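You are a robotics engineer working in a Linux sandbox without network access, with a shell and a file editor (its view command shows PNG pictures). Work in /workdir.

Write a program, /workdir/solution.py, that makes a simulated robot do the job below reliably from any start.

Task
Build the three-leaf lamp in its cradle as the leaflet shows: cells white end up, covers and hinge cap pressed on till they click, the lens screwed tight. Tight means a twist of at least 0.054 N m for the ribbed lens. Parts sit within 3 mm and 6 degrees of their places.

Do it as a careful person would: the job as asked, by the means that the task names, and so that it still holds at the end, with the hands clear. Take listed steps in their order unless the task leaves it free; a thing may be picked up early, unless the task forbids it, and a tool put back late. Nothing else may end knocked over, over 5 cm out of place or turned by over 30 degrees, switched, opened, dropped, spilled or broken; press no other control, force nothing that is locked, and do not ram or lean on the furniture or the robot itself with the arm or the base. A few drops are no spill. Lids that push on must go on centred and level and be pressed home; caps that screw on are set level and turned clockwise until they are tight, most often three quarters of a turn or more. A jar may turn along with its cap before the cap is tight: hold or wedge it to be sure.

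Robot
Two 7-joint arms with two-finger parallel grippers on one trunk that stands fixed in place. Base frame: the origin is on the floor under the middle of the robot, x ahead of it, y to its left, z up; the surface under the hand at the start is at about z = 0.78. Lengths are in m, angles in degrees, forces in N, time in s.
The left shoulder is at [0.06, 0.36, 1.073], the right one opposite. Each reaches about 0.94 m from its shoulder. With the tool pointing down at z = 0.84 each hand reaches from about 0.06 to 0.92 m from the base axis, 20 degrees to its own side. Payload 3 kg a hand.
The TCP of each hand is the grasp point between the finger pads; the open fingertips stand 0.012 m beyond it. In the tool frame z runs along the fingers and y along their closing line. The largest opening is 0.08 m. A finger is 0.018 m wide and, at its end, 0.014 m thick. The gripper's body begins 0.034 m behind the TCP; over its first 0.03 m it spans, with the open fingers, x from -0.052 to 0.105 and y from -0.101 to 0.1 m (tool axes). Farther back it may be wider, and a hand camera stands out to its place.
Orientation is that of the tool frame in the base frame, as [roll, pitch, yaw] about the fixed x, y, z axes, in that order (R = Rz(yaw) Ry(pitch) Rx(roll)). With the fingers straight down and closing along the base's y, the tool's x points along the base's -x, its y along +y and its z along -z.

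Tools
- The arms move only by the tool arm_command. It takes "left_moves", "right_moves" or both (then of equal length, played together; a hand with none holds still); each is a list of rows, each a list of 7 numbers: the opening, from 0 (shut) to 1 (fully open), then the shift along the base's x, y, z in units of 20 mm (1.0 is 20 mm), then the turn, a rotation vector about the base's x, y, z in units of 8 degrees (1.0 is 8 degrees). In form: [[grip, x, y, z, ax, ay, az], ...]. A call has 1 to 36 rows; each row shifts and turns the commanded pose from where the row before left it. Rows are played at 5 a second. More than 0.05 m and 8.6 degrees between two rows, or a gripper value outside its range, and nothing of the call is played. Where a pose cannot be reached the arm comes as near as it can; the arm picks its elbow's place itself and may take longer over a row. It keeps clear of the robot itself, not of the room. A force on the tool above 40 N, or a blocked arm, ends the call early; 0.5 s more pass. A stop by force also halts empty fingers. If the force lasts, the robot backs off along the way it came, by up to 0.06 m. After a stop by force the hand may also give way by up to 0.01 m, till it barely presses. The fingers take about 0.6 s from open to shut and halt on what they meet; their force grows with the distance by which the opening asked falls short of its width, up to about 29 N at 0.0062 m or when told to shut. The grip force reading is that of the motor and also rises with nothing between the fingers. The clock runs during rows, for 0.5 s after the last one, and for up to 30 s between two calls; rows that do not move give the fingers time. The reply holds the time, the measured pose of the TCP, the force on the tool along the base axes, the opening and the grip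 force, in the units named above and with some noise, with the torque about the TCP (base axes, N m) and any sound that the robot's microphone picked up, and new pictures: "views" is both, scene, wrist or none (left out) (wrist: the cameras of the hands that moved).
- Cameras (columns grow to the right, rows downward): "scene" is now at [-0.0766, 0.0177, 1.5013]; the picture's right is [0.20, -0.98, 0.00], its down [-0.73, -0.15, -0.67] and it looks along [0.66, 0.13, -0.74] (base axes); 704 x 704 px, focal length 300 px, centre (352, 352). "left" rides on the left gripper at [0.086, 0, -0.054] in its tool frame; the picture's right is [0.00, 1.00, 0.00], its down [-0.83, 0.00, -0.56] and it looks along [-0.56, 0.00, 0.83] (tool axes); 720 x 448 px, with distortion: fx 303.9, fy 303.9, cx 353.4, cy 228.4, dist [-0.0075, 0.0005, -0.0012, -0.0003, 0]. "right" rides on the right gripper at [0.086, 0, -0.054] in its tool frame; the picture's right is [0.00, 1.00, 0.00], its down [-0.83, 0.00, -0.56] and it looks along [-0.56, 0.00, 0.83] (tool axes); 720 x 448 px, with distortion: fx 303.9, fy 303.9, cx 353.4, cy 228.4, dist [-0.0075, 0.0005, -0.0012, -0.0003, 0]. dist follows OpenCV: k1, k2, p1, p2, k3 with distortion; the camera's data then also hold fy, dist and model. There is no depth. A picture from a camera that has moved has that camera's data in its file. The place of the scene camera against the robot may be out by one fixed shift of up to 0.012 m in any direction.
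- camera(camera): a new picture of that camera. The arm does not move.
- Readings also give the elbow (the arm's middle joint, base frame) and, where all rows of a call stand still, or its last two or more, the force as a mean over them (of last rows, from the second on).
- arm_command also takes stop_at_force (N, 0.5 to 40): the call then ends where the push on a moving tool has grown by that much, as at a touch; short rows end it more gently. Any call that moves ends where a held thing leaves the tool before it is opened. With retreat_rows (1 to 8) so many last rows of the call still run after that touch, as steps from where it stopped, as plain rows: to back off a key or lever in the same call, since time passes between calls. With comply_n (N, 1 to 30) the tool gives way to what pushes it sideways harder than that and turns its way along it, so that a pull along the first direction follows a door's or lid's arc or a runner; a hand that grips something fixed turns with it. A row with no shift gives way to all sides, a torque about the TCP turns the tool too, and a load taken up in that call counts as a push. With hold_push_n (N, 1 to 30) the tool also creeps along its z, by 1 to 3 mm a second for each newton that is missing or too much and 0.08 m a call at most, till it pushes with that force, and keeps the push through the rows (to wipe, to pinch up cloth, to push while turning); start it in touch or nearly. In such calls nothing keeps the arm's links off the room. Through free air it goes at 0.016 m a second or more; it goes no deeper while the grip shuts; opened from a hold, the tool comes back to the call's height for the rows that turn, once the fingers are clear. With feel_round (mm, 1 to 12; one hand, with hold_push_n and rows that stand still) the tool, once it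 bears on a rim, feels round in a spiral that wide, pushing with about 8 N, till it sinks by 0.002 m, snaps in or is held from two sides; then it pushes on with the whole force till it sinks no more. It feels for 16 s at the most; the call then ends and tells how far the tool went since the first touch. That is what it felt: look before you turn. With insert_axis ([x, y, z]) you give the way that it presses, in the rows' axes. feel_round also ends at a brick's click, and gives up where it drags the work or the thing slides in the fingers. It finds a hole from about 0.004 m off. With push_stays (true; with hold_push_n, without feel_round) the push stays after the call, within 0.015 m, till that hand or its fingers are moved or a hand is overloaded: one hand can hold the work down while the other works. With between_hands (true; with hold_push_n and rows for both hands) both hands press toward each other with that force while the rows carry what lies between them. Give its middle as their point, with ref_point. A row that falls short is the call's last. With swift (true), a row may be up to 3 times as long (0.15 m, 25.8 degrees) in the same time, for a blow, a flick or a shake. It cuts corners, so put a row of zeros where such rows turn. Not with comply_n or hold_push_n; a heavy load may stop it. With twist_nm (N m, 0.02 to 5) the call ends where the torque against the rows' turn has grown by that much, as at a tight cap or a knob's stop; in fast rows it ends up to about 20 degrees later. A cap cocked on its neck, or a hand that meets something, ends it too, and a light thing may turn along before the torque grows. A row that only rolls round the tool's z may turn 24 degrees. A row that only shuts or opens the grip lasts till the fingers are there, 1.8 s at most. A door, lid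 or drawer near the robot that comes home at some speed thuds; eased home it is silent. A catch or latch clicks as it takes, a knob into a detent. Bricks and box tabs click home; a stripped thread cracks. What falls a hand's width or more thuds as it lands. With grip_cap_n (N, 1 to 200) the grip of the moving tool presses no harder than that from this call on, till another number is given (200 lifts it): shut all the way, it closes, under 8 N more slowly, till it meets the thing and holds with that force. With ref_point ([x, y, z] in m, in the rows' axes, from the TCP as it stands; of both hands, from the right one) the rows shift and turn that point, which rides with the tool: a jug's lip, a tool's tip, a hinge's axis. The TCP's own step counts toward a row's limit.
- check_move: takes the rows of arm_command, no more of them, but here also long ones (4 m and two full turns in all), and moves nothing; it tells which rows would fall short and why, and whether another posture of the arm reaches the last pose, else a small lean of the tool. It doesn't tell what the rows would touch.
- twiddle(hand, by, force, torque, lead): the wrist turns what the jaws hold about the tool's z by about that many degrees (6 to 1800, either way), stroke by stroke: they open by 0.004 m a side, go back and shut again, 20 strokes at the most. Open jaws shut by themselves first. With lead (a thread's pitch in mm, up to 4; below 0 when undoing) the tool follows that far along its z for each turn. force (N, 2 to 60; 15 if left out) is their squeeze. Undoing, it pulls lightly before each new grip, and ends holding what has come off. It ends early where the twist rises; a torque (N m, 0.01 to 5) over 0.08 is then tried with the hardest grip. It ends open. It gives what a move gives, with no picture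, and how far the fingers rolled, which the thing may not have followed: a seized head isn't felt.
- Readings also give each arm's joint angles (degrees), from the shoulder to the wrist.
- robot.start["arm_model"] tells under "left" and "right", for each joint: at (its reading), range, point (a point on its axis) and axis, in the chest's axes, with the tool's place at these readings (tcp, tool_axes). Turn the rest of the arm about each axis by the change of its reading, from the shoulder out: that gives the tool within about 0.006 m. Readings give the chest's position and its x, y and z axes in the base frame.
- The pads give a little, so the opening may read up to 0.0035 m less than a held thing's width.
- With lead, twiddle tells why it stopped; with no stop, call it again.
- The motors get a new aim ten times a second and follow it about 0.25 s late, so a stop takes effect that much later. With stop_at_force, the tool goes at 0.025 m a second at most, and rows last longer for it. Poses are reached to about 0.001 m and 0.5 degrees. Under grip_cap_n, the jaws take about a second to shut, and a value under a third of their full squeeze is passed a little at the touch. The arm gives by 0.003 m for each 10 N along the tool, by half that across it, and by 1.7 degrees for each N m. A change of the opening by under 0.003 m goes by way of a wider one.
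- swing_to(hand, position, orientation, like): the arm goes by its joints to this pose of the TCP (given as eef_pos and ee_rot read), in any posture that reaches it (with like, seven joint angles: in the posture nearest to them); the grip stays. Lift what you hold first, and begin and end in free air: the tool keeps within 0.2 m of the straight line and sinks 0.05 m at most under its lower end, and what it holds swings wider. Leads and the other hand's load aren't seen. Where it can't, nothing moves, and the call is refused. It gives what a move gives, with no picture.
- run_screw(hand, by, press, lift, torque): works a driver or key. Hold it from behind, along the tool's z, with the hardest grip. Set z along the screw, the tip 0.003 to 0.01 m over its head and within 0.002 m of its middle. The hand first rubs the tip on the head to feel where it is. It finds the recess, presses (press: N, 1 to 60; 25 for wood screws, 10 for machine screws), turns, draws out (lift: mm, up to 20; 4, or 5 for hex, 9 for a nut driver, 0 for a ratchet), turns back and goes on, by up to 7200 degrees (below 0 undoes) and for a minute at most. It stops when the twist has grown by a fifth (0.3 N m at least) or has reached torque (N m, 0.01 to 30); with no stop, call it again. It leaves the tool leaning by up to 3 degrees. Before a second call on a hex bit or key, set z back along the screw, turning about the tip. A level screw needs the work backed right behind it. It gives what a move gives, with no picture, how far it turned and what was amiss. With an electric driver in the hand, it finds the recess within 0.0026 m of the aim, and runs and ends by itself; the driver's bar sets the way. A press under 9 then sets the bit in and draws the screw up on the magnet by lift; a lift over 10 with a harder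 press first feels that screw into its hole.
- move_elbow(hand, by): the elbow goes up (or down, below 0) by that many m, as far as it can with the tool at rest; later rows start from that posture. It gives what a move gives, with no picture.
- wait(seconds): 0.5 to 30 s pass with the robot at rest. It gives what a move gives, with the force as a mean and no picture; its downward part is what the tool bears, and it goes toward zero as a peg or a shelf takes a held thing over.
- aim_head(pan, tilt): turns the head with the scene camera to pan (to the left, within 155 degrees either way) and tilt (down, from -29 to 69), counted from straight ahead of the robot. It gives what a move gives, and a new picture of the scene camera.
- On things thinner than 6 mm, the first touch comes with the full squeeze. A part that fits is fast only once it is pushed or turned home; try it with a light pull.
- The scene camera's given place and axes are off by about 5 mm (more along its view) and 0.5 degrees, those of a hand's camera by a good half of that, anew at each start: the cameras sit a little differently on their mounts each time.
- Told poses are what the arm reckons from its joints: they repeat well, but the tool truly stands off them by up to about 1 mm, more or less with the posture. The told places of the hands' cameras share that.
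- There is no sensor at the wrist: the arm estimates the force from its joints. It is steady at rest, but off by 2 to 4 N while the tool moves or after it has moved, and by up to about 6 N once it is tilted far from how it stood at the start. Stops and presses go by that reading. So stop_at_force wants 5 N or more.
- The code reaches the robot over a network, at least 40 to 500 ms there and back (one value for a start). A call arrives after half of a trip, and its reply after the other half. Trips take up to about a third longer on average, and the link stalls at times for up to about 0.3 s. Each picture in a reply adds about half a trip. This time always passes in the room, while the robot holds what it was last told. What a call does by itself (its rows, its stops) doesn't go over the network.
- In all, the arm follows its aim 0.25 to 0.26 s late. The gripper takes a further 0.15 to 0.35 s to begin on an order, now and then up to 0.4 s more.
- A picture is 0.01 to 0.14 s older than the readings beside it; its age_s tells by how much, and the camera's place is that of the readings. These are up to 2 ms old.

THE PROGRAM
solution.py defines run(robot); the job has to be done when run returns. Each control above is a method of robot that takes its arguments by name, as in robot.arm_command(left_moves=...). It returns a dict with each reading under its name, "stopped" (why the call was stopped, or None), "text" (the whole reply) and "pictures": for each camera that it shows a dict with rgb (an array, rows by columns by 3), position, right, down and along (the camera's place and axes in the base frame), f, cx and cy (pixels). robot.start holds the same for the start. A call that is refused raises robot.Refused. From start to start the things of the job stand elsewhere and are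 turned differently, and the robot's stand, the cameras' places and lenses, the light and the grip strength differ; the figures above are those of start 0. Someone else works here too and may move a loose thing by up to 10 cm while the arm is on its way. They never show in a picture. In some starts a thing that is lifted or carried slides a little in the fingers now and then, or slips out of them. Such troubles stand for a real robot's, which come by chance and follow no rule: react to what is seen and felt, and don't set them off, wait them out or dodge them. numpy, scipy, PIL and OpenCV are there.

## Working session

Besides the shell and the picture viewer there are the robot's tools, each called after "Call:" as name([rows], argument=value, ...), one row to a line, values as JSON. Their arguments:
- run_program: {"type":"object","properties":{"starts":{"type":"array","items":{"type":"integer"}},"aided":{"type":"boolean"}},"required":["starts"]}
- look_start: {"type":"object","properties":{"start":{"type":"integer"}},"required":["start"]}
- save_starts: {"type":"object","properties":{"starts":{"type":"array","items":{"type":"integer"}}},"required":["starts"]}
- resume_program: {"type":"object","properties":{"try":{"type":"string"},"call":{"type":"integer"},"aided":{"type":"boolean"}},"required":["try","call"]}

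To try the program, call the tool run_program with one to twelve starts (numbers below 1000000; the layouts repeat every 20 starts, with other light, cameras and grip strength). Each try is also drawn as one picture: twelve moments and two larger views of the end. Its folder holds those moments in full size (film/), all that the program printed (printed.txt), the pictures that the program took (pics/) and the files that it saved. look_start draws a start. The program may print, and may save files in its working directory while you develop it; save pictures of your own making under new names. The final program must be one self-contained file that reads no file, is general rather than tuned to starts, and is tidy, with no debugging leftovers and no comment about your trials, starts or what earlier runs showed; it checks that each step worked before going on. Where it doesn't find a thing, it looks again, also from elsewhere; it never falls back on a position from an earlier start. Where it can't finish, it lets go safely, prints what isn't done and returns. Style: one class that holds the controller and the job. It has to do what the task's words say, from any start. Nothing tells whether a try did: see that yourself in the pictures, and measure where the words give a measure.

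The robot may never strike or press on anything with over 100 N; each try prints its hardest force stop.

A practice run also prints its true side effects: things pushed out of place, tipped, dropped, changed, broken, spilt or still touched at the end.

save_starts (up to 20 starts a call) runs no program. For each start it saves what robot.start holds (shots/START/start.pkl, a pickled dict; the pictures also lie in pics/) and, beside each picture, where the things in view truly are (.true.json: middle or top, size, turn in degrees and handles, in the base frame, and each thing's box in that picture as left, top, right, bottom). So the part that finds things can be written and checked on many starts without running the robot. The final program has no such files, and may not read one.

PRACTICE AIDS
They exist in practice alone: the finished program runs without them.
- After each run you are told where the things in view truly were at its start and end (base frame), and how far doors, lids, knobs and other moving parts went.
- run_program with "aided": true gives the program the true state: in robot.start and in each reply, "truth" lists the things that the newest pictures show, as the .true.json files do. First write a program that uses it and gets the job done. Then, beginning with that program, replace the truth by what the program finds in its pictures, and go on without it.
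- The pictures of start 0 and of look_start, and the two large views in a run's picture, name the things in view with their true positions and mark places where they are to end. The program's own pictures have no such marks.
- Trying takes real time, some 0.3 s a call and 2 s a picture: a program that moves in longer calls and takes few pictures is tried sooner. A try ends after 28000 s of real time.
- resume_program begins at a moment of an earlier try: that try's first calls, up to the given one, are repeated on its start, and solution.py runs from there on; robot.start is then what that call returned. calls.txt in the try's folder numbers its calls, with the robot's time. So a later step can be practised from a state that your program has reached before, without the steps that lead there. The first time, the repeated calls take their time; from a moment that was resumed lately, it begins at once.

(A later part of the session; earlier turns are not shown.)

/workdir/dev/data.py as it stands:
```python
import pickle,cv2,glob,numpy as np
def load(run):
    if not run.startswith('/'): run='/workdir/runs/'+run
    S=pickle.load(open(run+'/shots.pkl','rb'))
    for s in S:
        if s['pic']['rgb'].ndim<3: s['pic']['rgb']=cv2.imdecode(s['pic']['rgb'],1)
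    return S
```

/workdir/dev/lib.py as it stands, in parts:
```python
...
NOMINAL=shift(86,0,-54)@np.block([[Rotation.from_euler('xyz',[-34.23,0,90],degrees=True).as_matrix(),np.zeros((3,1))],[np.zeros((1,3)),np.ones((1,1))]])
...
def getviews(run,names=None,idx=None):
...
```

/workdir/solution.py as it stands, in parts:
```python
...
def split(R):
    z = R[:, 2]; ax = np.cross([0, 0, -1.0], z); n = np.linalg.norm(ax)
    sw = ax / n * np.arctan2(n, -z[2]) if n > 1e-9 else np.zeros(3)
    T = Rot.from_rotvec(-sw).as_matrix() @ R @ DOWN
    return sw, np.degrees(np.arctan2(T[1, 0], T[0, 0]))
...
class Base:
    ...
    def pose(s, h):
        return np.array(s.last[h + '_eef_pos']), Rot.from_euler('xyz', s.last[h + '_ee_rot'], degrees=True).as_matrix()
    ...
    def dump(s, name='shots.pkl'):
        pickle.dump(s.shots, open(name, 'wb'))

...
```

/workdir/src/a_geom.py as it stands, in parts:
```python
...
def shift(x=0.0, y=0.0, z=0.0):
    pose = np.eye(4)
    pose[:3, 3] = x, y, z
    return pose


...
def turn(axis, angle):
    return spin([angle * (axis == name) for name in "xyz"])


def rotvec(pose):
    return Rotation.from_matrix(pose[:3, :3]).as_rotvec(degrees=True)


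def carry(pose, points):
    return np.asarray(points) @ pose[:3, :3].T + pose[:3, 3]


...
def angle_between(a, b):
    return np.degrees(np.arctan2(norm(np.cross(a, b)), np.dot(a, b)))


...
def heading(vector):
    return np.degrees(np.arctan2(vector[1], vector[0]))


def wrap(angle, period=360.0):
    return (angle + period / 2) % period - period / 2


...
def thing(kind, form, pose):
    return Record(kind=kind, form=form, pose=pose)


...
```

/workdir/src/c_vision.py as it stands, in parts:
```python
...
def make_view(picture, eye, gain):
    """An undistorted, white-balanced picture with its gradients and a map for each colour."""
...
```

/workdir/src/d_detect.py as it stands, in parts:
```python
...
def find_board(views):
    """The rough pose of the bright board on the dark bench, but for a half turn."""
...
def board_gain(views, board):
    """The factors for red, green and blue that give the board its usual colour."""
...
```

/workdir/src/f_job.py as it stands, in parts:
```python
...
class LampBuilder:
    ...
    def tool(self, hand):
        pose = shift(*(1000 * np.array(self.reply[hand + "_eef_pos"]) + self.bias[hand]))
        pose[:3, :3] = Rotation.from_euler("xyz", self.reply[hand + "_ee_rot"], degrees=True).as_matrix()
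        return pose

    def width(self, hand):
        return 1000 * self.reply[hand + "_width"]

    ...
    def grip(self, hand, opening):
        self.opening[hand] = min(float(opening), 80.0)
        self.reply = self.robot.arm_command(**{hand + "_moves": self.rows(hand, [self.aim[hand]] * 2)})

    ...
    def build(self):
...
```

```bash
cd /workdir; cat src/f_job.py
```

```text
# ---------------------------------------------------------------- the job

class Setback(Exception):
    """Something did not work out; the job looks again and tries anew."""


class LampBuilder:
    """Drives the two arms and keeps track of where everything is."""

    def __init__(self, robot):
        self.robot, self.reply = robot, robot.start
        self.bias = {hand: np.zeros(3) for hand in SIDE}
        self.aim = {hand: self.tool(hand) for hand in SIDE}
        self.opening = dict.fromkeys(SIDE, 80.0)
        self.gain = dict.fromkeys(SIDE, np.ones(3))
        self.mount = dict.fromkeys(SIDE, shift(86, 0, -54) @ turn("z", 90) @ turn("x", -34.23))
        self.held = {}
        self.cradle = None
        self.station, self.loose, self.built = [], [], {}
        self.last_seen = {}

    # ------------------------------------------------------------ moving

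    def tool(self, hand):
        pose = shift(*(1000 * np.array(self.reply[hand + "_eef_pos"]) + self.bias[hand]))
        pose[:3, :3] = Rotation.from_euler("xyz", self.reply[hand + "_ee_rot"], degrees=True).as_matrix()
        return pose

    def width(self, hand):
        return 1000 * self.reply[hand + "_width"]

    def world(self, without=None):
        return [item for item in [*self.station, *self.built.values(), *self.loose] if item is not without]

    def in_hand(self, hand, tool):
        return [thing(item.kind, item.form, tool @ item.pose) for holder, item in self.held.items() if holder == hand]

    def path(self, hand, corners, count=None):
        """The poses of the rows that lead from the present aim through the corners, with a halt at each."""
        joints, poses = self.reply[hand + "_joint angles"], [self.aim[hand]]
        yaw = SIDE[hand] * (joints[6] - joints[0] - joints[2])
        yaw += wrap(lean_and_yaw(poses[0])[1] - yaw)
        for corner in corners:
            steps, yaw = between(hand, poses[-1], yaw, corner, count)
            poses += steps + steps[-1:] * (not count)
        return poses

    def rows(self, hand, poses):
        return [[self.opening[hand] / 80, *((b[:3, 3] - a[:3, 3]) / 20).tolist(), *(rotvec(b @ inv(a)) / 8).tolist()]
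                for a, b in zip(poses, poses[1:])]

    def reaches(self, hand, corners):
        rows = self.rows(hand, self.path(hand, corners, 36 // len(corners)))
        return "fall short" not in self.robot.check_move(**{hand + "_moves": rows})["text"]

    def move(self, hand, *corners, force=None):
        """Moves in straight lines; with a force, only till it touches. Tells whether it got there."""
        rows = self.rows(hand, self.path(hand, corners))
        options = {"stop_at_force": force} if force else {}
        for first in range(0, len(rows), 36):
            self.reply = self.robot.arm_command(**{hand + "_moves": rows[first:first + 36]}, **options)
            if self.reply["stopped"]:
                break
        miss = self.tool(hand)[:3, 3] - corners[-1][:3, 3]
        astray = norm(rotvec(inv(corners[-1]) @ self.tool(hand))) > 3 or norm(miss) > 4
        arrived = not self.reply["stopped"] and not astray
        self.aim[hand] = shift(*(0.5 * miss)) @ corners[-1] if arrived else self.tool(hand)
        self.check_hold(hand)
        if not arrived and not force:
            raise Setback(f"the {hand} hand did not get where it was sent ({self.reply['stopped']})")
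        return arrived

    def check_hold(self, hand):
        item = self.held.get(hand)
        if item and self.width(hand) < max(item.width - 6, 2):
            self.last_seen[item.kind] = self.tool(hand)[:3, 3]
            del self.held[hand]
            raise Setback(f"the {item.kind} slipped out of the fingers")

    def grip(self, hand, opening):
        self.opening[hand] = min(float(opening), 80.0)
        self.reply = self.robot.arm_command(**{hand + "_moves": self.rows(hand, [self.aim[hand]] * 2)})

    def travel(self, hand, goal):
        """Goes up, across and down to the goal, no higher than it takes to pass over everything."""
        start = self.aim[hand]
        things = self.world() + hand_things(self.aim[OTHER[hand]], 80)
        opening = max(self.opening[hand], self.width(hand))

        def free(pose):
            loads = (carry(item.pose, item.form.skin) for item in self.in_hand(hand, pose))
            return min(hand_room(pose, opening, things, 20), *(clearance(load, things, 20) for load in loads), 20) > 17

        for height in max(start[2, 3], goal[2, 3]) + np.arange(0, 260, 20):
            corners = [placed(pose, (*pose[:2, 3], height)) for pose in (start, goal)]
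            if all(free(pose) for pose in self.path(hand, corners) if pose[2, 3] > height - 0.01):
                break
        self.move(hand, *[corner for corner, pose in zip(corners, (start, goal)) if height > pose[2, 3] + 1], goal)

    def park(self, hand):
        goal = shift(400, 520 * SIDE[hand], 1130) @ DOWN
        if norm(self.aim[hand][:3, 3] - goal[:3, 3]) > 20:
            self.travel(hand, goal)

    def hands_for(self, point):
        """The hands that may work at the point, each with a cost."""
        return {hand: norm(point[:2] - (60, 360 * side)) / 300 + 0.3 * (self.aim[hand][2, 3] > 1100)
                for hand, side in SIDE.items() if side * point[1] > -200}

    # ------------------------------------------------------------ looking

    def view(self, hand, picture, tool):
        view = make_view(picture, tool @ self.mount[hand], self.gain[hand])
        view.tool, view.picture, view.hand = tool, picture, hand
        view.fingers = hand_things(tool, self.width(hand))[:1] + hand_things(self.tool(OTHER[hand]), self.width(OTHER[hand]))
        return view

    def look(self, hand):
        return self.view(hand, self.robot.camera(camera=hand)["pictures"][hand], self.tool(hand))

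    def look_from(self, hand, pose):
        self.opening[hand] = 80.0
        self.travel(hand, pose)
        return self.look(hand)

    def find_station(self):
        """Finds the board with the cradle, and calibrates both hand cameras on the way."""
        views = []
        for x, y in ((470, 220), (600, 260), (470, 520), (330, 260)):
            views += [self.look_from(hand, shift(x, y * side, 1130) @ DOWN) for hand, side in SIDE.items()]
            board = find_board(views)
            rivals = [fit([thing(kind, FORMS[kind], board @ turn("z", yaw) @ shift(x=-24)) for kind in ("cradle", "board")],
                          views, [], (8, 8, 4, 0.2, 0.2, 1.5)) for yaw in (0, 180)]
            best = max(rivals, key=lambda result: result.support)
            if best.support > 0.25:
                break
        else:
            raise Setback("the cradle is nowhere to be seen")
        self.set_station(best.items[0].pose)
        survey = []
        for hand in ("right", "left"):
            survey += self.calibrate(hand, [view for view in views if view.hand == hand])
        leaflet = thing("leaflet", FORMS["leaflet"], self.cradle.pose @ shift(172, 20, -8))
        self.station += fit([leaflet], survey, self.station, (12, 40, 0.3, 0.05, 0.05, 2)).items
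        self.scan(survey, list(COUNT))

    def set_station(self, pose):
        pose = shift(*pose[:3, 3]) @ turn("z", heading(pose[:3, 0]))
        self.station = [thing(kind, FORMS[kind], pose) for kind in ("cradle", "board", "holders", "bench", "rails", "surroundings")]
        self.cradle = self.station[0]

    def calibrate(self, hand, earlier):
        """Works out the camera's colour cast and mount from the finger pads and the level cradle.

        Gives two views of that hand's half of the bench.
        """
        side, origin = SIDE[hand], self.cradle.pose
        self.park(OTHER[hand])
        poses = [origin @ shift(-30, side * y, 272) @ DOWN for y in (360, 140)]
        poses += [shift(*origin[:3, 3]) @ turn("z", -side * yaw) @ shift(-45, 0, 180) @ DOWN for yaw in (0, 60, 120)]
        shots = [self.look_from(hand, pose) for pose in poses]
        self.gain[hand] = board_gain(shots[:2], origin)
        views = [self.view(hand, shot.picture, shot.tool) for shot in shots + earlier]

        def fit_pads(spread):
            own = [Record(**{**vars(view), "eye": self.mount[hand], "fingers": []}) for view in views]
            self.set_mount(hand, views, inv(fit([thing("pads", FORMS["pads"], np.eye(4))], own, [], spread).motion))

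        fit_pads((3, 3, 4, 0.02, 0.02, 0.02))
        cradle = fit([self.cradle], views[2:5], [], (5, 5, 3, 0.5, 0.5, 1)).items[0]
        self.set_station(cradle.pose)
        tilts = [rotvec(inv(view.tool) @ inv(fit([self.cradle], [view], [], (2, 2, 2, 0.5, 0.5, 0.5)).motion) @ view.tool)
                 for view in views[2:5]]
        self.set_mount(hand, views, spin(np.median(tilts, axis=0) * (1, 1, 0)))
        fit_pads((0.7, 0.7, 0.7, 0.01, 0.01, 0.5))
        self.set_station(fit([self.cradle], views[2:5], [], (1.5, 1.5, 1.5, 0.01, 0.01, 0.5)).items[0].pose)
        return views[:2]

    def set_mount(self, hand, views, correction):
        self.mount[hand] = correction @ self.mount[hand]
        for view in views:
            view.eye = view.tool @ self.mount[hand]

    def levels(self, view, pixel):
        """The heights on which a part that shows at this pixel may lie: the bench, the board or the cradle."""
        top, levels = self.cradle.pose[2, 3], []
        x, y, _ = carry(inv(self.cradle.pose), at_height(view, pixel, top + 10))
        if -150 < x < 300 and -570 < y < 650:
            levels.append(top if -110 < x < 160 and abs(y) < 395 else top - 8)
        if self.built and norm(at_height(view, pixel, top + 85)[:2] - self.cradle.pose[:2, 3]) < 135:
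            levels.append(top + 78)
        return levels

    def scan(self, views, wanted):
        """Brings the loose parts up to date with the views, and looks for more of the wanted kinds."""
        wanted = set(wanted)
        for item in list(self.loose):
            if all(in_frame(view, project(view, centre(item)), 30) for view in views):
                others = self.world(item)
                signs = [evidence(view, COLOURS[item.form.main], others) for view in views]
                axes = facing(centre(item) - views[0].eye[:3, 3])
                fresh = judged(item, views, signs, others, axes)
                if item.kind in wanted:
                    fresh = best_variant(fresh, views, signs, others, axes)
                if fresh.merit > 0.55:
                    item.pose, item.merit = fresh.pose, fresh.merit
                elif fresh.shown > 0.5:
                    self.loose = [other for other in self.loose if other is not item]
                    self.last_seen[item.kind] = centre(item)
                    wanted.add(item.kind)
        missing = [kind for kind in COUNT if (kind, COUNT[kind] - 1) not in self.built]
        for colour in sorted({FORMS[kind].main for kind in wanted}, key=lambda colour: COLOURS[colour] == "white"):
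            kinds = [kind for kind in missing if FORMS[kind].main == colour]
            self.loose += find_parts(views, COLOURS[colour], kinds, self.world(), self.levels)

    def look_around(self, point, kind, yaw=0):
        """Scans the place from two sides, near by, and gives the two views."""
        hands = self.hands_for(point)
        hand = min(hands, key=hands.get)
        self.park(OTHER[hand])
        views = []
        for side in (1, -1):
            pose = shift(*point[:2], max(point[2] + 125, 930)) @ turn("z", yaw) @ shift(-35, 45 * side * SIDE[hand]) @ DOWN
            while strain(hand, pose) == np.inf or hand_room(pose, 80, self.world(), 25) < 20:
                pose = shift(*(15 * unit((300, 200 * SIDE[hand], 1100) - pose[:3, 3]))) @ pose
            views.append(self.look_from(hand, pose))
        self.scan(views, [kind])
        return views

    def locate(self, kind, seat):
        """A loose part of that kind, just seen from near by, with the views that show it."""
        spots = [carry(self.cradle.pose, (x, y, 0)) for x in (-40, 160) for y in (-440, -220, 0, 220, 440)]
        spots.sort(key=lambda spot: norm(spot - self.last_seen.get(kind, spots[2])))
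        spots = [(self.last_seen[kind] * (1, 1, 0), 0)] * (kind in self.last_seen) + [(spot, yaw) for yaw in (0, -60) for spot in spots]
        for _ in range(30):
            parts = [item for item in self.loose if item.kind == kind]
            if parts:
                part = max(parts, key=lambda item: (norm(item.pose[:3, 3] - seat[:3, 3]) < 50, item.merit > 0.6, -item.pose[2, 2]))
                point = centre(part)
                views = self.look_around(point, kind)
                near = [item for item in self.loose if item.kind == kind and norm(centre(item) - point) < 30 and item.merit > 0.55]
                if near:
                    return max(near, key=lambda item: item.merit), views
                self.loose = [item for item in self.loose if item is not part]
            elif spots:
                spot, yaw = spots.pop(0)
                self.look_around(spot, kind, yaw)
        raise Setback(f"no {kind} is to be found")

    def register(self, hand):
        """Takes a view, and corrects the hand's place by where the cradle and the lamp show in it."""
        view = self.look(hand)
        others = self.loose + self.in_hand(hand, view.tool)
        result = fit([self.cradle, *self.built.values()], [view], others, (0.7, 0.7, 0.7, 0.005, 0.005, 0.005))
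        if result.support > 0.3:
            correction = view.tool[:3, 3] - carry(result.motion, view.tool[:3, 3])
            self.bias[hand] = self.bias[hand] + correction
            self.aim[hand], view.eye, view.tool = (shift(*correction) @ pose for pose in (self.aim[hand], view.eye, view.tool))
        return view

    def measure_held(self, hand, view):
        """Updates how the part sits in the fingers, and gives its pose."""
        item = self.in_hand(hand, view.tool)[0]
        result = fit([item], [view], self.world(), (2, 0.4, 2, 1.5, 4, 1.5), view.tool)
        if result.support < 0.6 or result.off > 2.5:
            rivals = [fit([item], [view], self.world(), (size, 0.6, size, 3, 2 * size, 3), view.tool) for size in (5, 10)]
            result = max(result, *rivals, key=lambda rival: rival.support + rival.detail)
        if result.support < 0.25:
            raise Setback(f"the {item.kind} does not show in the fingers as it should")
        self.held[hand].pose = inv(view.tool) @ result.items[0].pose
        return result.items[0].pose

    # ------------------------------------------------------------ handling parts

    def seat(self, kind, index):
        """Where the part belongs, going by how the parts before it truly sit."""
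        cradle, arm = self.cradle.pose, turn("z", 120 * index)
        if kind == "hub":
            return cradle @ shift(z=8)
        hub = self.built["hub", 0].pose
        if kind == "cell":
            return hub @ arm @ turn("z", 60) @ shift(14.5, 0, 36)
        if kind == "leaf":
            pin, fence = carry(inv(cradle) @ hub @ arm, (34.1, 0, 68.5)), carry(arm, (114, 0, 0))
            return cradle @ shift(*pin[:2], 69.2) @ turn("z", heading(pin - fence)) @ shift(x=-50.8)
        base, z = {"strip": (("leaf", index), 3), "cover": (("leaf", index), 9), "cap": (("hub", 0), 73), "lens": (("cap", 0), 23.5)}[kind]
        return self.built[base].pose @ shift(z=z)

    def plan(self, part, seat):
        """The best way to take the part to its seat that the arm can follow."""
        for plan, _ in zip(direct_plans(part, self.hands_for(centre(part)), seat, self.world(part)), range(25)):
            pose = part.pose @ plan.grip.pose
            corners = [shift(z=60) @ pose, pose, shift(z=120) @ pose, shift(z=60) @ plan.seating.pose, plan.seating.pose]
            if self.reaches(plan.hand, corners):
                return plan
        raise Setback(f"no hand can take the {part.kind} to its place")

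    def grasp(self, hand, part, grip, opening, views):
        """Comes up to the part, makes sure that it is still there, and shuts the fingers on it."""
        self.opening[hand] = opening
        self.travel(hand, part.pose @ grip.pose @ shift(z=-45))
        view, others = self.look(hand), self.world(part)
        result = fit([part], [view] + views, others, (1.5, 1.5, 1.5, 2, 2, 2))
        check = fit(result.items, [view], others, (0.4, 0.4, 0.4, 0.5, 0.5, 0.5))
        if check.support < 0.35 or result.off > 5:
            raise Setback(f"the {part.kind} is not where it was")
        part.pose = check.items[0].pose
        goal = part.pose @ grip.pose
        self.move(hand, goal @ shift(z=-30))
        self.aim[hand] = placed(self.aim[hand], self.tool(hand)[:3, 3])
        self.move(hand, goal @ shift(z=2 * (grip.width < 13)), force=6 if grip.width < 13 else 8)
        if norm(self.tool(hand)[:3, 3] - goal[:3, 3]) > 3.5:
            raise Setback(f"the fingers met something on their way to the {part.kind}")
        self.grip(hand, 0)
        if not -4 < self.width(hand) - grip.width < 2:
            raise Setback(f"the fingers did not shut on the {part.kind} as they should")
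        self.loose = [item for item in self.loose if item is not part]
        self.held[hand] = thing(part.kind, part.form, inv(grip.pose))
        self.held[hand].width, self.held[hand].origin = grip.width, part.pose

    def let_go(self, hand):
        """Opens the fingers a little and draws back; gives the pose in which the part was left."""
        item = self.held.pop(hand)
        pose = self.tool(hand) @ item.pose
        self.grip(hand, item.width + 7)
        self.move(hand, self.aim[hand] @ shift(z=-30))
        return pose

    def insert(self, hand, seat, seating):
        """Brings the held part over its seat by sight and lowers it in by feel. Tells whether it snapped home."""
        kind = self.held[hand].kind
        fitting, seat = FITTING[kind], seat @ seating.turn

        def goal(height, nudge=(0, 0)):
            return seat @ shift(*nudge, height) @ inv(self.held[hand].pose)

        self.travel(hand, goal(fitting.entry + 28))
        self.measure_held(hand, self.register(hand))
        for nudge in ((0, 0), (0, 0), (0.8, 0), (-0.8, 0), (0, 0.8), (0, -0.8)):
            self.move(hand, goal(fitting.entry + 7, nudge))
            self.measure_held(hand, self.register(hand))
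            self.aim[hand] = self.tool(hand)
            self.move(hand, goal(fitting.entry + 3, nudge))
            self.aim[hand] = self.tool(hand)
            self.move(hand, goal(fitting.entry + 2, nudge), goal(seating.drop - fitting.beyond, nudge), force=fitting.force)
            if kind in SNAPS and self.clicked():
                return True
            offset = inv(seat) @ self.measure_held(hand, self.register(hand))
            if offset[2, 3] < seating.drop + fitting.slack and angle_between(offset[:3, 2], UP) < 3:
                return False
            self.move(hand, shift(z=fitting.entry + 8 - min(offset[2, 3], fitting.entry)) @ self.aim[hand])
        raise Setback(f"the {kind} does not go into its place")

    def clicked(self):
        return any(sound in str(self.reply.get("heard", "")) for sound in ("snap", "click"))

    def press(self, hand, item, force):
        """Presses on the middle of the part with the shut fingers. Tells whether it snapped home."""
        top = placed(self.aim[hand], carry(item.pose, (0, 0, item.form.high[2] + 12)))
        top = placed(turn("z", lean_and_yaw(top)[1]) @ DOWN, top[:3, 3])
        self.opening[hand] = 0.0
        self.travel(hand, shift(z=25) @ top)
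        self.move(hand, shift(z=-6 - force / 2) @ top, force=force)
        snapped = self.clicked()
        self.move(hand, shift(z=25) @ top)
        return snapped

    def inspect(self, hand, kind, seat, expected):
        """Looks at a part that was just let go; gives it as it shows, and how it lies to its seat."""
        above = placed(turn("z", lean_and_yaw(self.aim[hand])[1]) @ DOWN, carry(seat, (0, 0, FORMS[kind].high[2] + 60)))
        self.opening[hand] = 80.0
        self.travel(hand, above)
        view = self.register(hand)
        for key, item in self.built.items():
            others = self.world(item) + [thing(kind, FORMS[kind], seat)]
            result = fit([item], [view], others, (0.4, 0.4, 0.1, 0.2, 0.2, 0.5))
            if result.support > 0.45 and result.shown > 0.3:
                item.pose = result.items[0].pose
        sideways = 0.5 if kind == "cell" else 1.5
        rivals = [fit([thing(kind, FORMS[kind], pose)], [view], self.world(), spread)
                  for pose, spread in ((seat, (sideways, sideways, 1.5, 1.5, 1.5, 2)), (expected, (2, 2, 3, 4, 4, 3)),
                                       (shift(z=5) @ seat, (2, 2, 4, 8, 8, 4)))]
        result = max(rivals, key=lambda rival: rival.support + 0.5 * rival.detail + 0.04 * (rival is rivals[0]))
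        item = result.items[0]
        item.merit = result.support
        return item, view

    def install(self, kind, index):
        """Fetches a part, seats it and checks it."""
        seat = self.seat(kind, index)
        part, views = self.locate(kind, seat)
        plan = self.plan(part, seat)
        hand = plan.hand
        self.park(OTHER[hand])
        self.grasp(hand, part, plan.grip, plan.opening, views)
        self.move(hand, shift(z=40) @ self.aim[hand])
        snapped = self.insert(hand, seat, plan.seating)
        expected = self.let_go(hand)
        seat = seat @ plan.seating.turn
        for _ in range(3):
            item, view = self.inspect(hand, kind, seat, expected)
            offset = inv(seat) @ item.pose
            aside, height, tilt = norm(offset[:2, 3]), offset[2, 3], angle_between(offset[:3, 2], UP)
            in_line = item.merit > 0.3 and aside < 2.5 and tilt < 3.5 and (kind != "hub" or abs(heading(offset[:3, 0])) < 5)
            if in_line and height < 2 and (snapped or kind not in SNAPS):
                level = seat @ shift(*offset[:2, 3]) @ turn("z", heading(offset[:3, 0]))
                item = fit([thing(kind, item.form, level)], [view], self.world(), (1, 1, 0.2, 0.4, 0.4, 1.5)).items[0]
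                self.built[kind, index] = thing(kind, item.form, item.pose @ inv(plan.seating.turn))
                return
            if not in_line or kind not in ("hub", "cell", *SNAPS):
                break
            snapped = self.press(hand, item, 30 if kind in SNAPS else 10) or kind in SNAPS and height < 1
        self.loose.append(item)
        raise Setback(f"the {kind} does not sit right")

    def screw_lens(self):
        """Turns the lens down on its thread till it is tight."""
        cap = self.built["cap", 0].pose
        hands = self.hands_for(cap[:3, 3])
        hand = min(hands, key=hands.get)
        self.park(OTHER[hand])
        goal = placed(turn("z", easy_yaw(hand, cap)) @ DOWN, carry(cap, (0, 0, 40)))
        self.opening[hand] = 66.0
        self.travel(hand, shift(z=45) @ goal)
        self.register(hand)
        if not self.move(hand, goal, force=10):
            raise Setback("the fingers met something on their way to the lens")
        for _ in range(4):
            self.reply = self.robot.twiddle(hand=hand, by=600, force=15, torque=0.075, lead=2.0)
            self.aim[hand] = self.tool(hand)
            if "twist" in str(self.reply["stopped"]):
                break
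        else:
            raise Setback("the lens does not get tight")
        self.move(hand, shift(z=40) @ self.aim[hand])

    def recover(self):
        """After a setback: puts back what a hand still holds, and lifts the hands clear."""
        for hand in SIDE:
            if hand in self.held:
                item = self.held[hand]
                goal = item.origin @ inv(item.pose)
                self.travel(hand, shift(z=40) @ goal)
                self.move(hand, shift(z=-1) @ goal, force=6)
                part = thing(item.kind, item.form, self.let_go(hand))
                part.merit = 0.7
                self.loose.append(part)
            elif self.aim[hand][2, 3] < 960:
                self.grip(hand, self.width(hand) + 7)
                self.move(hand, self.aim[hand] @ shift(z=-35))

    def persist(self, step, *arguments):
        """Does a step, over again after each setback. Tells whether it was done."""
        for _ in range(7):
            try:
                step(*arguments)
                return True
            except (Setback, self.robot.Refused) as setback:
                print("setback:", setback)
            for _ in range(3):
                with suppress(Setback, self.robot.Refused):
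                    self.recover()
                    break
        return False

    def build(self):
        steps = [("finding the cradle", self.find_station)]
        steps += [(f"{kind} {index + 1} of {count}", self.install, kind, index) for kind, count in COUNT.items() for index in range(count)]
        steps += [("screwing the lens tight", self.screw_lens)]
        while steps and self.persist(*steps[0][1:]):
            steps.pop(0)
        for hand in SIDE:
            self.persist(self.park, hand)
        print("not done: " + ", ".join(step[0] for step in steps) if steps else "the lamp is built")


def run(robot):
    LampBuilder(robot).build()
```

```bash
cd /workdir; cat dev/lib.py; cat dev/t16.py; ls runs; tail -30 runs/010_start12/calls.txt | cut -c1-250
```

```text
import glob,sys
import warnings; warnings.simplefilter('ignore')
exec(''.join(open(f).read() for f in sorted(glob.glob('/workdir/src/[a-d]_*.py'))))
from data import load
from meas import tile
from PIL import Image
NOMINAL=shift(86,0,-54)@np.block([[Rotation.from_euler('xyz',[-34.23,0,90],degrees=True).as_matrix(),np.zeros((3,1))],[np.zeros((1,3)),np.ones((1,1))]])
def toolpose(st,h):
    T=shift(*np.array(st[h+'_eef_pos'])*1000); T[:3,:3]=Rotation.from_euler('xyz',st[h+'_ee_rot'],degrees=True).as_matrix(); return T
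def toldeye(p):
    T=shift(*np.array(p['position'])*1000); T[:3,:3]=Rotation.from_matrix(np.array([p['right'],p['down'],p['along']]).T).as_matrix(); return T
def draw(view,items,others=[],k=4,box=None,gain=1.0,pad=25):
    e=visible_edges(items,view,others,1500)
    if box is None:
        lo=np.maximum(e.pixels.min(0)-pad,0).astype(int); hi=np.minimum(e.pixels.max(0)+pad,view.size).astype(int); box=(*lo,*hi)
    x0,y0,x1,y1=box
    if k>20: k=k/max(x1-x0,y1-y0)
    im=cv2.resize(np.clip(view.rgb[y0:y1,x0:x1]*gain,0,255).astype(np.uint8),None,fx=k,fy=k,interpolation=cv2.INTER_CUBIC)
    for p,r in zip(e.pixels,e.rim):
        q=((p-(x0,y0)+0.5)*k-0.5)
        cv2.circle(im,tuple((q*16).round().astype(int).tolist()),12,(0,255,0) if r else (0,200,255),-1,cv2.LINE_AA,4)
    return im
def six(T): return np.r_[T[:3,3],rotvec(T)]
np.set_printoptions(precision=2,suppress=True,linewidth=200)
import pickle
def calT(c): return shift(*c[:3]*1000)@spin(np.degrees(c[3:]))
def boardgain(s,S,eye):
    v=Record(eye=eye,lens=np.array([[s['pic']['f'],0,s['pic']['cx']],[0,s['pic']['f'],s['pic']['cy']],[0,0,1]]),size=(720,448))
    P=np.array([[x,y,788] for x in np.linspace(-80,110,12) for y in np.linspace(-360,360,40)])+(S[0],S[1],0)
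    uv=project(v,P).round().astype(int); ok=(uv[:,0]>0)&(uv[:,0]<719)&(uv[:,1]>0)&(uv[:,1]<300)
    return BOARD_RGB/np.median(s['pic']['rgb'][uv[ok,1],uv[ok,0]],0)
def views12(run,hand='left',names=None,S=(600,0),cal='cal12.pkl'):
    c=calT(pickle.load(open('/workdir/dev/'+cal,'rb'))[hand]); out=[]
    shots=load(run)
    g=np.nanmedian([boardgain(s,S,toldeye(s['pic'])) for s in shots if s['hand']==hand],0)
    for i,s in enumerate(shots):
        if s['hand']!=hand or (names and s['name'] not in names): continue
        v=make_view(s['pic'],toldeye(s['pic'])@c,g); v.shot=s; v.i=i; v.tool=toolpose(s['state'],hand)
        v.fingers=[thing('fingers',finger_form(round(s['state'][hand+'_width']*1000)),v.tool)]
        out.append(v)
    return out
import copy,os
def calib(shots,h,S0):
    sh=[s for s in shots if s['hand']==h and s['state'][h+'_width']>0.079 and s['name'] in('cradle','survey')]
    g=np.nanmedian([boardgain(s,S0,toldeye(s['pic'])) for s in sh],0)
    V=[make_view(s['pic'],NOMINAL,g) for s in sh[:7]]
    pads=[thing('f',pad_form(80),np.eye(4))]
    mount=inv(fit(pads,V,[],[3,3,4,.02,.02,.02]).motion)@NOMINAL; E=[]
    for s,v in zip(sh,V):
        if s['name']!='cradle': continue
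        T=toolpose(s['state'],h); v.eye=T@mount; v.fingers=[thing('fingers',finger_form(80),T)]
        ff=fit([thing('c',FORMS['cradle'],shift(S0[0]+1.2,S0[1],787.6))],[v],[],[2,2,2,.5,.5,.5]); E.append(rotvec(inv(T)@inv(ff.motion)@T))
    mount=spin(np.median(E,0)*(1,1,0))@mount
    for v in V: v.eye=mount; v.fingers=[]
    f=fit(pads,V,[],[.7,.7,.7,.01,.01,.5]); mount=inv(f.motion)@mount
    return mount,g
CALRUN={'start12':('004_start12',(600,0)),'start0':('003_start0',(500,150))}
def getviews(run,names=None,idx=None):
    shots=load(run); key=run.split('_')[1]
    cr,S0=CALRUN.get(key,(run,None))
    if S0 is None: S0=shots[0]['S']*1000
    fn=f'/workdir/dev/mount_{key}.pkl'
    if not os.path.exists(fn):
        cs=load(cr); pickle.dump({h:calib(cs,h,S0) for h in('left','right') if any(s['hand']==h and s['name']=='cradle' for s in cs)},open(fn,'wb'))
    M=pickle.load(open(fn,'rb')); out=[]
    for i,s in enumerate(shots):
        h=s['hand']
        if h not in M or (names and s['name'] not in names) or (idx is not None and i not in idx): continue
        T=toolpose(s['state'],h); v=make_view(s['pic'],T@M[h][0],M[h][1]); v.shot=s; v.i=i; v.tool=T; v.hand=h
        v.fingers=[thing('fingers',finger_form(round(s['state'][h+'_width']*1000)),T)]
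        v.cradle=thing('cradle',FORMS['cradle'],shift(S0[0]+1.2,S0[1],787.6)); out.append(v)
    return out
def truthpose(t):
    k=t['name'].split()[-1]; c=np.array(t['centre'])*1000; yaw=t.get('yaw',0)
    if k=='hub': return k,shift(*c)@turn('z',yaw+90)@shift(-6.5,0,-37.5)
    if k=='leaf': return k,shift(*c)@turn('z',yaw+180)@shift(-6.5,0,-6.5)
    if k in FORMS and k!='cradle': return k,shift(*c)@turn('z',yaw)@shift(0,0,-t['size'][2]*500)
    return None,None
def truththings(v):
    out=[]
    for t in v.shot['truth']:
        k,T=truthpose(t)
        if k: it=thing(k,FORMS[k],T); it.tilt=t['tilt']; out.append(it)
    return out
from lib import *
import time
def station(v):
    C=v.cradle.pose
    return [thing(k,FORMS[k],C) for k in('cradle','holders','rails','surroundings','board','bench')]
for run in sys.argv[1:]:
    A=getviews('012_start'+run,names=['survey','cradle']); V=[v for v in A if v.shot['name']=='survey']
    C=V[0].cradle.pose
    f=fit([thing('leaflet',FORMS['leaflet'],C@shift(172,20,-8))],V,[V[0].cradle],(12,40,.3,.05,.05,2))
    print(run,'leaflet',six(inv(C)@f.items[0].pose),'%.2f'%f.support)
    def levels(view,seed):
        p=carry(inv(C),at_height(view,seed,C[2,3]+10))
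        if not(-140<p[0]<300 and -570<p[1]<700): return []
        return [C[2,3]-(0 if -110<p[0]<160 and abs(p[1])<395 else 8)]
    known=station(V[0])+f.items; found=[]; t0=time.time()
    for c in('orange','purple','dark','white'):
        found+=find_parts(V,c,[k for k in COUNT if COLOURS[FORMS[k].main]==c],known+found,levels)
    T=[]
    for v in V+[Record(shot=load('012_start'+run)[0])]:
        T+=[t for t in truththings(v) if all(norm(centre(t)-centre(o))>3 for o in T)]
    s=''
    for it in found:
        tt=min(T,key=lambda t:norm(centre(t)-centre(it))); d=norm(centre(tt)-centre(it)); tilt=angle_between(it.pose[:3,2],UP)
        yaw=wrap(heading(it.pose[:3,0])-heading(tt.pose[:3,0]),{'hub':120,'leaf':360,'strip':180,'cover':180}.get(it.kind,1e-3))
        bad=tt.kind!=it.kind or d>8 or abs(tilt-tt.tilt)>9 or abs(yaw)>8
        if d<15: tt.hit=1
        if bad: s+=f" !!{it.kind}({tt.kind[:2]} m{it.merit:.2f} d{d:.0f} t{tilt:.0f}/{tt.tilt:.0f} y{yaw:.0f} @%d,%d,%d)"%tuple(carry(inv(C),centre(it)))
        else: s+=f" {it.kind[:2]}{it.merit*100:.0f}/{d:.0f}"
    for t in T:
        if not hasattr(t,'hit'): s+=f' MISS {t.kind}@%d,%d,%d'%tuple(carry(inv(C),centre(t)))
    print('  ',len(found),'%.1fs'%(time.time()-t0),s)
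002_start0
003_start0
004_start12
005_start12
006_start12
007_start12
008_start12
009_start12
010_start12
011_start12
012_start20
012_start23
012_start24
012_start28
012_start37
012_start39
262 351.6 s arm_command
263 352.3 s arm_command
264 353.1 s arm_command
265 353.9 s arm_command
266 355.4 s arm_command
267 356.6 s arm_command
268 356.7 s camera
269 359.7 s arm_command
270 362.6 s arm_command
271 362.7 s camera
272 364.2 s arm_command
273 365.4 s arm_command
274 366.7 s arm_command
275 368.3 s arm_command
276 370.0 s arm_command
277 371.5 s arm_command
278 371.6 s camera
279 374.2 s arm_command
280 377.8 s arm_command
281 379.5 s arm_command
282 379.6 s camera
283 380.8 s arm_command
284 380.9 s camera
285 382.7 s arm_command
286 386.2 s arm_command
287 390.8 s arm_command
288 392.0 s arm_command
289 392.0 s camera
290 393.4 s arm_command
291 393.5 s camera
```

```bash
cd /workdir; cat dev/base.py | head -150; ls shots/0 shots/0/pics; cat shots/0/pics/000_scene.true.json | head -c 2500
```

```text
import numpy as np, cv2, pickle, os, time
from scipy.spatial.transform import Rotation as Rot

DOWN = np.diag([-1.0, 1.0, -1.0])
def rz(a): return Rot.from_euler('z', a, degrees=True).as_matrix()
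def ry(a): return Rot.from_euler('y', a, degrees=True).as_matrix()
def rx(a): return Rot.from_euler('x', a, degrees=True).as_matrix()
def down(yaw, pitch=0): return rz(yaw) @ ry(pitch) @ DOWN
CAM = np.array([0.086, 0, -0.054]); ALONG = np.array([-0.5632, 0, 0.8263])
def split(R):
    z = R[:, 2]; ax = np.cross([0, 0, -1.0], z); n = np.linalg.norm(ax)
    sw = ax / n * np.arctan2(n, -z[2]) if n > 1e-9 else np.zeros(3)
    T = Rot.from_rotvec(-sw).as_matrix() @ R @ DOWN
    return sw, np.degrees(np.arctan2(T[1, 0], T[0, 0]))
def join(sw, yaw): return Rot.from_rotvec(sw).as_matrix() @ rz(yaw) @ DOWN
def near(a, ref): return ref + (a - ref + 180) % 360 - 180

class Base:
    def __init__(s, robot):
        s.r = robot; s.last = robot.start
        s.grip = {h: (1.0 if s.last[h + '_finger_force'] < 3 else 0.0) for h in ('left', 'right')}
        s.shots = []
        s.cmd = {h: s.pose(h) for h in ('left', 'right')}
    def pose(s, h):
        return np.array(s.last[h + '_eef_pos']), Rot.from_euler('xyz', s.last[h + '_ee_rot'], degrees=True).as_matrix()
    def rows(s, h, p0, R0, p1, R1, g, step=0.045, astep=8.0):
        q = s.last[h + '_joint angles']; sg = 1 if h == 'left' else -1
        sw0, y0 = split(R0); sw1, y1 = split(R1)
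        y0 = near(y0, sg * (q[6] - q[0] - q[2]))
        az = -sg * np.degrees(np.arctan2(p1[1] - sg * 0.36, p1[0] - 0.06))
        y1 = near(y1, sg * (-45 - az))
        n = max(1, int(np.ceil(max(np.linalg.norm(p1 - p0) / step, np.hypot(y1 - y0, np.degrees(np.linalg.norm(sw1 - sw0))) / astep))))
        while True:
            Rs = [join(sw0 + (sw1 - sw0) * k / n, y0 + (y1 - y0) * k / n) for k in range(n + 1)]
            rv = [Rot.from_matrix(Rs[k + 1] @ Rs[k].T).as_rotvec(degrees=True) for k in range(n)]
            if max(np.linalg.norm(v) for v in rv) < 8.5: break
            n += 1
        return [[g, *((p1 - p0) / n / 0.02), *(v / 8)] for v in rv]
    def go(s, h, p, R=None, g=None, step=0.045, still=1, **kw):
        p0, R0 = s.cmd[h]
        s.cmd[h] = (np.array(p, float), R0 if R is None else R)
        if g is not None: s.grip[h] = g
        rows = s.rows(h, p0, R0, np.array(p, float), R0 if R is None else R, s.grip[h], step) + [[s.grip[h], 0, 0, 0, 0, 0, 0]] * still
        rows = [[float(v) for v in r] for r in rows]
        for i in range(0, len(rows), 36):
            s.last = s.r.arm_command(**{h + '_moves': rows[i:i + 36]}, **kw)
            if s.last['stopped']: s.cmd[h] = s.pose(h); break
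        if np.linalg.norm(s.pose(h)[0] - s.cmd[h][0]) > 0.02 and not kw:
            s.show(h, 'SHORT'); s.cmd[h] = s.pose(h)
        return s.last
    def hand(s, h, g, n=1, **kw):
        s.grip[h] = g
        s.last = s.r.arm_command(**{h + '_moves': [[g, 0, 0, 0, 0, 0, 0]] * n}, **kw)
        s.show(h, 'hand')
    def show(s, h, name=''):
        L = s.last
        extra = [l for l in L['text'].split('\n') if not l.startswith(('time_s', 'left', 'right', 'chest', 'head'))]
        extra = [e.replace('the force on the tool changed by as much as was asked', 'F').split('; the commanded pose')[0] for e in extra]
        print(name, h[0], L['time_s'], L[h + '_eef_pos'], L[h + '_ee_rot'], 'F', L[h + '_ft_force'], 'T', L[h + '_ft_torque'], 'w', L[h + '_width'], L[h + '_finger_force'], extra)
    def snap(s, h, name):
        r = s.r.camera(camera=h)
        pic = r['pictures'][h]
        s.shots.append(dict(name=name, hand=h, pic=pic, truth=r.get('truth'), state={k: v for k, v in s.last.items() if k not in ('pictures',)}))
        return r
    def look(s, h, target, dist, yaw=0, pitch=0, name=''):
        R = down(yaw, pitch)
        p = np.array(target) - dist * R @ ALONG - R @ CAM
        s.go(h, p, R)
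        return s.snap(h, name)
    def dump(s, name='shots.pkl'):
        pickle.dump(s.shots, open(name, 'wb'))
shots/0:
pics
start.pkl

shots/0/pics:
000_left.json
000_left.png
000_left.true.json
000_right.json
000_right.png
000_right.true.json
000_scene.json
000_scene.png
000_scene.true.json
{"time_s": 0.0, "things": [{"name": "orange hub", "centre": [0.7, 0.494, 0.817], "size": [0.079, 0.07, 0.075], "yaw": 157.0, "tilt": 0, "foot_top_z": [0.78, 0.855], "box": [247, 286, 269, 310]}, {"name": "purple cell", "centre": [0.453, 0.395, 0.813], "size": [0.014, 0.014, 0.05], "yaw": -90.0, "tilt": 0, "foot_top_z": [0.788, 0.838], "box": [257, 351, 264, 361]}, {"name": "grey leaf", "centre": [0.413, 0.555, 0.786], "size": [0.097, 0.04, 0.013], "yaw": 17.0, "tilt": 0, "foot_top_z": [0.78, 0.793], "box": [199, 352, 219, 378]}, {"name": "light strip", "centre": [0.447, -0.055, 0.8], "size": [0.074, 0.03, 0.005], "yaw": -90.0, "tilt": 0, "foot_top_z": [0.797, 0.802], "box": [397, 380, 424, 393]}, {"name": "purple cell", "centre": [0.453, 0.35, 0.813], "size": [0.014, 0.014, 0.05], "yaw": -90.0, "tilt": 0, "foot_top_z": [0.788, 0.838], "box": [271, 353, 278, 363]}, {"name": "grey leaf", "centre": [0.524, 0.558, 0.791], "size": [0.097, 0.04, 0.013], "yaw": -87.0, "tilt": 7, "foot_top_z": [0.778, 0.804], "box": [211, 333, 241, 344]}, {"name": "light strip", "centre": [0.525, -0.055, 0.8], "size": [0.074, 0.03, 0.005], "yaw": -90.0, "tilt": 0, "foot_top_z": [0.797, 0.802], "box": [399, 360, 425, 372]}, {"name": "purple cell", "centre": [0.498, 0.291, 0.813], "size": [0.014, 0.014, 0.05], "yaw": -51.0, "tilt": 0, "foot_top_z": [0.788, 0.838], "box": [296, 345, 302, 359]}, {"name": "grey leaf", "centre": [0.603, 0.465, 0.794], "size": [0.097, 0.04, 0.013], "yaw": 90.0, "tilt": 0, "foot_top_z":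 [0.788, 0.801], "box": [245, 319, 274, 332]}, {"name": "light strip", "centre": [0.603, -0.055, 0.8], "size": [0.074, 0.03, 0.005], "yaw": -90.0, "tilt": 0, "foot_top_z": [0.797, 0.802], "box": [402, 342, 426, 352]}, {"name": "opal cover", "centre": [0.69, -0.121, 0.786], "size": [0.084, 0.04, 0.013], "yaw": 56.0, "tilt": 0, "foot_top_z": [0.78, 0.793], "box": [422, 324, 449, 343]}, {"name": "opal cover", "centre": [0.448, -0.157, 0.794], "size": [0.084, 0.04, 0.013], "yaw": 54.0, "tilt": 0, "foot_top_z": [0.788, 0.801], "box": [431, 380, 463, 406]}, {"name": "opal cover", "centre": [0.586, -0.308, 0.786], "size": [0.084, 0.04, 0.013], "yaw": 34.0, "tilt": 0, "foot_top_z": [0.78, 0.793], "box": [483, 354, 511, 378]}, {"name": "orange hinge cap", "centre": [0.593, 0.246, 0.801], "size": [0.082, 0.082, 0.026], "yaw": -90.0, "tilt": 0, "foot_top_z": [0.788, 0.814], "box": [309, 328, 334, 347]}, {"name": "ribbed lens", "centre": [0.593, 0.058, 0.801], "size": [0.051, 0.051, 0.
```

```bash
cd /workdir; cat > dev/wrap.py <<'EOF'


# ======================= development wrapper
import pickle, time, traceback, sys
np.set_printoptions(precision=1, suppress=True, linewidth=200)
_log = open("log.txt", "w")
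def L(*a): print(*a, file=_log, flush=True)
def six(T): return np.r_[T[:3, 3], rotvec(T)]
def tyaw(T): return "(%.1f %.1f %.1f | yaw %.1f tilt %.1f)" % (*T[:3, 3], heading(T[:3, 0]), angle_between(T[:3, 2], UP))
def bbc(item): return carry(item.pose, (item.form.low + item.form.high) / 2)
class Spy:
    def __init__(s, robot): s.r = robot; s.start = robot.start; s.Refused = robot.Refused; s.n = 0; s.truth = []; s.t = 0
    def __getattr__(s, name):
        def call(**kw):
            s.n += 1
            try: r = getattr(s.r, name)(**kw)
            except s.Refused as e:
                L("   refused", name, str(e)[:300]); raise
            s.t = r.get("time_s", s.t)
            if name == "camera": s.truth = r.get("truth") or []
            if name == "check_move":
                if "fall short" in r["text"]: L("   check:", r["text"][:300].replace("\n", " / "))
            elif name != "camera":
                h = kw.get("hand") or ("left" if "left_moves" in kw else "right")
                if r.get("stopped") or r.get("heard") or "stop_at_force" in kw or name != "arm_command":
                    L("   #%d %s %s" % (s.n, name, h), np.array(r[h + "_eef_pos"]) * 1000, "F", r[h + "_ft_force"], "w", r[h + "_width"], "stop:", str(r.get("stopped"))[:90], "heard:", r.get("heard"))
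                    if name == "twiddle": L("     ", [l for l in r["text"].split("\n") if not l.startswith(("left", "right", "chest", "head"))], r[h + "_ft_torque"])
            return r
        return call
class Dev(LampBuilder):
    shots = 0
    def tr(s, item):
        name = item.kind
        c = [t for t in s.robot.truth if t["name"].split()[-1] == name]
        if not c: return ""
        t = min(c, key=lambda t: norm(np.array(t["centre"]) * 1000 - bbc(item)))
        return "est-true %s true yaw %s tilt %s" % (bbc(item) - np.array(t["centre"]) * 1000, t.get("yaw"), t.get("tilt"))
    def look(s, hand):
        v = super().look(hand); s.shots += 1
        pic = {k: v.picture[k] for k in v.picture}
        ser = lambda it: (it.kind, it.pose.copy())
        pickle.dump(dict(pic=pic, tool=v.tool, hand=hand, mount=s.mount[hand], gain=s.gain[hand], truth=s.robot.truth, call=s.robot.n, width=s.width(hand),
                         other=(s.tool(OTHER[hand]), s.width(OTHER[hand])), station=[ser(i) for i in s.station], loose=[ser(i) for i in s.loose],
                         built={k: ser(i) for k, i in s.built.items()}, held={k: ser(i) for k, i in s.held.items()}, caller=sys._getframe(2).f_code.co_name + "." + sys._getframe(1).f_code.co_name),
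                    open("v%03d.pkl" % s.shots, "wb"))
        return v
    def find_station(s):
        super().find_station()
        L("cradle", tyaw(s.cradle.pose), "t", s.robot.t, "cpu %.0f" % time.process_time())
        for it in s.loose: L("  ", it.kind, "%.2f" % it.merit, tyaw(it.pose))
    def locate(s, kind, *a):
        r = super().locate(kind, *a); p = r[0]
        L("  located v%d" % s.shots, kind, "%.2f" % p.merit, tyaw(p.pose), s.tr(p)); return r
    def plan(s, *a):
        p = super().plan(*a)
        L("  plan", p.hand, "cost %.2f" % p.cost, "grip", p.grip.pose[:3, 3], p.grip.pose[:3, 2], "w", p.grip.width, "open", p.opening, "drop", getattr(getattr(p, "seating", None), "drop", None)); return p
    def grasp(s, hand, part, *a):
        super().grasp(hand, part, *a)
        L("  grasped v%d" % s.shots, tyaw(part.pose), s.tr(part), "width %.1f" % s.width(hand))
    def register(s, hand):
        b = s.bias[hand].copy(); v = super().register(hand)
        L("   register v%d" % s.shots, s.bias[hand] - b, "bias", s.bias[hand]); return v
    def measure_held(s, hand, view):
        b = s.held[hand].pose.copy(); p = super().measure_held(hand, view)
        it = thing(s.held[hand].kind, s.held[hand].form, p)
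        L("   held v%d" % s.shots, "change", six(s.held[hand].pose @ inv(b)), "to seat", tyaw(inv(s._seat) @ p), s.tr(it)); return p
    def insert(s, hand, seat, seating):
        s._seat = seat @ seating.turn; return super().insert(hand, seat, seating)
    def inspect(s, hand, kind, seat, *a):
        r = super().inspect(hand, kind, seat, *a)
        L("  inspect v%d" % s.shots, "%.2f" % r[0].merit, tyaw(inv(seat) @ r[0].pose), s.tr(r[0])); return r
    def persist(s, step, *a):
        L("==", step.__name__, a, "call", s.robot.n, "t", s.robot.t, "cpu %.0f" % time.process_time(), "v", s.shots)
        def logged(*a):
            try: step(*a)
            except Setback as e:
                L("  SETBACK", e, "call", s.robot.n, "v", s.shots); s.setbacks = getattr(s, "setbacks", 0) + 1
                if s.setbacks >= MAX_SETBACKS: raise KeyboardInterrupt
                raise
        return super().persist(logged, *a)
def run(robot):
    d = Dev(Spy(robot))
    try: d.build()
    except KeyboardInterrupt: print("dev stop")
    except Exception: L(traceback.format_exc()); print(traceback.format_exc()[-600:])
    L("end call", d.robot.n, "t", d.robot.t, "cpu %.0f" % time.process_time())
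EOF
cat > mk.sh <<'EOF'
#!/bin/bash
# usage: mk.sh dev [max setbacks] | final
cd /workdir
cat src/[a-f]_*.py > solution.py
if [ "$1" = dev ]; then echo "MAX_SETBACKS = ${2:-3}" >> solution.py; cat dev/wrap.py >> solution.py; fi
python -m py_compile solution.py && wc -l solution.py
EOF
chmod +x mk.sh
sed -i 's/\[a-d\]_\*/[a-f]_*/' dev/lib.py
cat > dev/t20.py <<'EOF'
import time; t0=time.time()
from lib import *
print('import %.1f'%(time.time()-t0), {k:len(v) for k,v in GRIPS.items()})
for run in ('20','23','24','28','37','39'):
    A=getviews('012_start'+run,names=['survey','cradle']); V=[v for v in A if v.shot['name']=='survey']
    raw=[make_view(v.shot['pic'],v.tool@NOMINAL,np.ones(3)) for v in V]
    for r,v in zip(raw,V): r.fingers=v.fingers
    t0=time.time(); b=find_board(raw)
    rivals=[fit([thing(kind, FORMS[kind], b @ turn("z", yaw) @ shift(x=-24)) for kind in ("cradle", "board")],raw, [], (8, 8, 4, 0.2, 0.2, 1.5)) for yaw in (0,180)]
    print(run,six(b),V[0].cradle.pose[:3,3],[(round(r.support,2),six(r.items[0].pose)) for r in rivals],'%.1f'%(time.time()-t0))
    print('   ',board_gain(raw[:2],V[0].cradle.pose),pickle.load(open(f'/workdir/dev/mount_start{run}.pkl','rb'))[V[0].hand][1],[v.hand for v in V])
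EOF
cd dev; python t20.py
```

```text
import 1.0 {'hub': 306, 'cell': 4560, 'leaf': 304, 'cover': 304, 'strip': 28, 'cap': 96, 'lens': 384}
20 [525. 150. 788.   0.   0.   0.] [501.2 150.  787.6] [(np.float64(0.64), array([503.11, 147.16, 783.64,   0.26,   0.09,   0.12])), (np.float64(0.46), array([ 550.55,  150.71,  787.95,    0.25,    0.24, -179.89]))] 0.6
    [0.99 0.99 0.99] [0.98 0.99 1.  ] ['left', 'left', 'right', 'right']
23 [570.  50. 788.   0.   0.   0.] [551.2  50.  787.6] [(np.float64(0.76), array([546.91,  50.03, 790.9 ,   0.17,   0.08,   0.05])), (np.float64(0.51), array([ 594.73,   50.2 ,  791.36,   -0.03,    0.38, -179.93]))] 0.5
    [1.04 1.08 1.1 ] [1.06 1.1  1.1 ] ['left', 'left', 'right', 'right']
24 [625. -55. 788.   0.   0.   0.] [601.2 -50.  787.6] [(np.float64(0.51), array([602.8 , -48.69, 787.1 ,   0.23,  -0.18,  -0.21])), (np.float64(0.37), array([651.26, -52.24, 785.73,  -0.68,  -0.1 , 179.71]))] 0.5
    [1.16 1.17 1.15] [1.19 1.2  1.17] ['left', 'left', 'right', 'right']
28 [575.  50. 788.   0.   0.   0.] [551.2  50.  787.6] [(np.float64(0.67), array([552.78,  50.25, 785.07,  -0.03,  -0.02,   0.08])), (np.float64(0.51), array([599.95,  52.56, 789.48,   0.48,   0.07, 179.99]))] 0.6
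    [1.01 1.01 1.  ] [1.02 1.02 1.02] ['left', 'left', 'right', 'right']
37 [670. -55. 788.   0.   0.   0.] [651.2 -50.  787.6] [(np.float64(0.44), array([648.95, -52.58, 781.46,  -0.25,   0.24,  -0.1 ])), (np.float64(0.29), array([696.6 , -58.63, 787.22,  -0.02,  -0.18, 179.92]))] 0.6
    [1.07 1.07 1.04] [1.14 1.13 1.12] ['left', 'left', 'right', 'right']
39 [630. -50. 788.   0.   0.   0.] [601.2 -50.  787.6] [(np.float64(0.53), array([604.25, -48.57, 786.5 ,  -0.01,  -0.01,   0.07])), (np.float64(0.35), array([ 652.11,  -48.05,  786.48,    0.29,   -0.05, -179.94]))] 0.6
    [0.83 1.04 1.17] [0.79 0.99 1.12] ['left', 'left', 'right', 'right']
```

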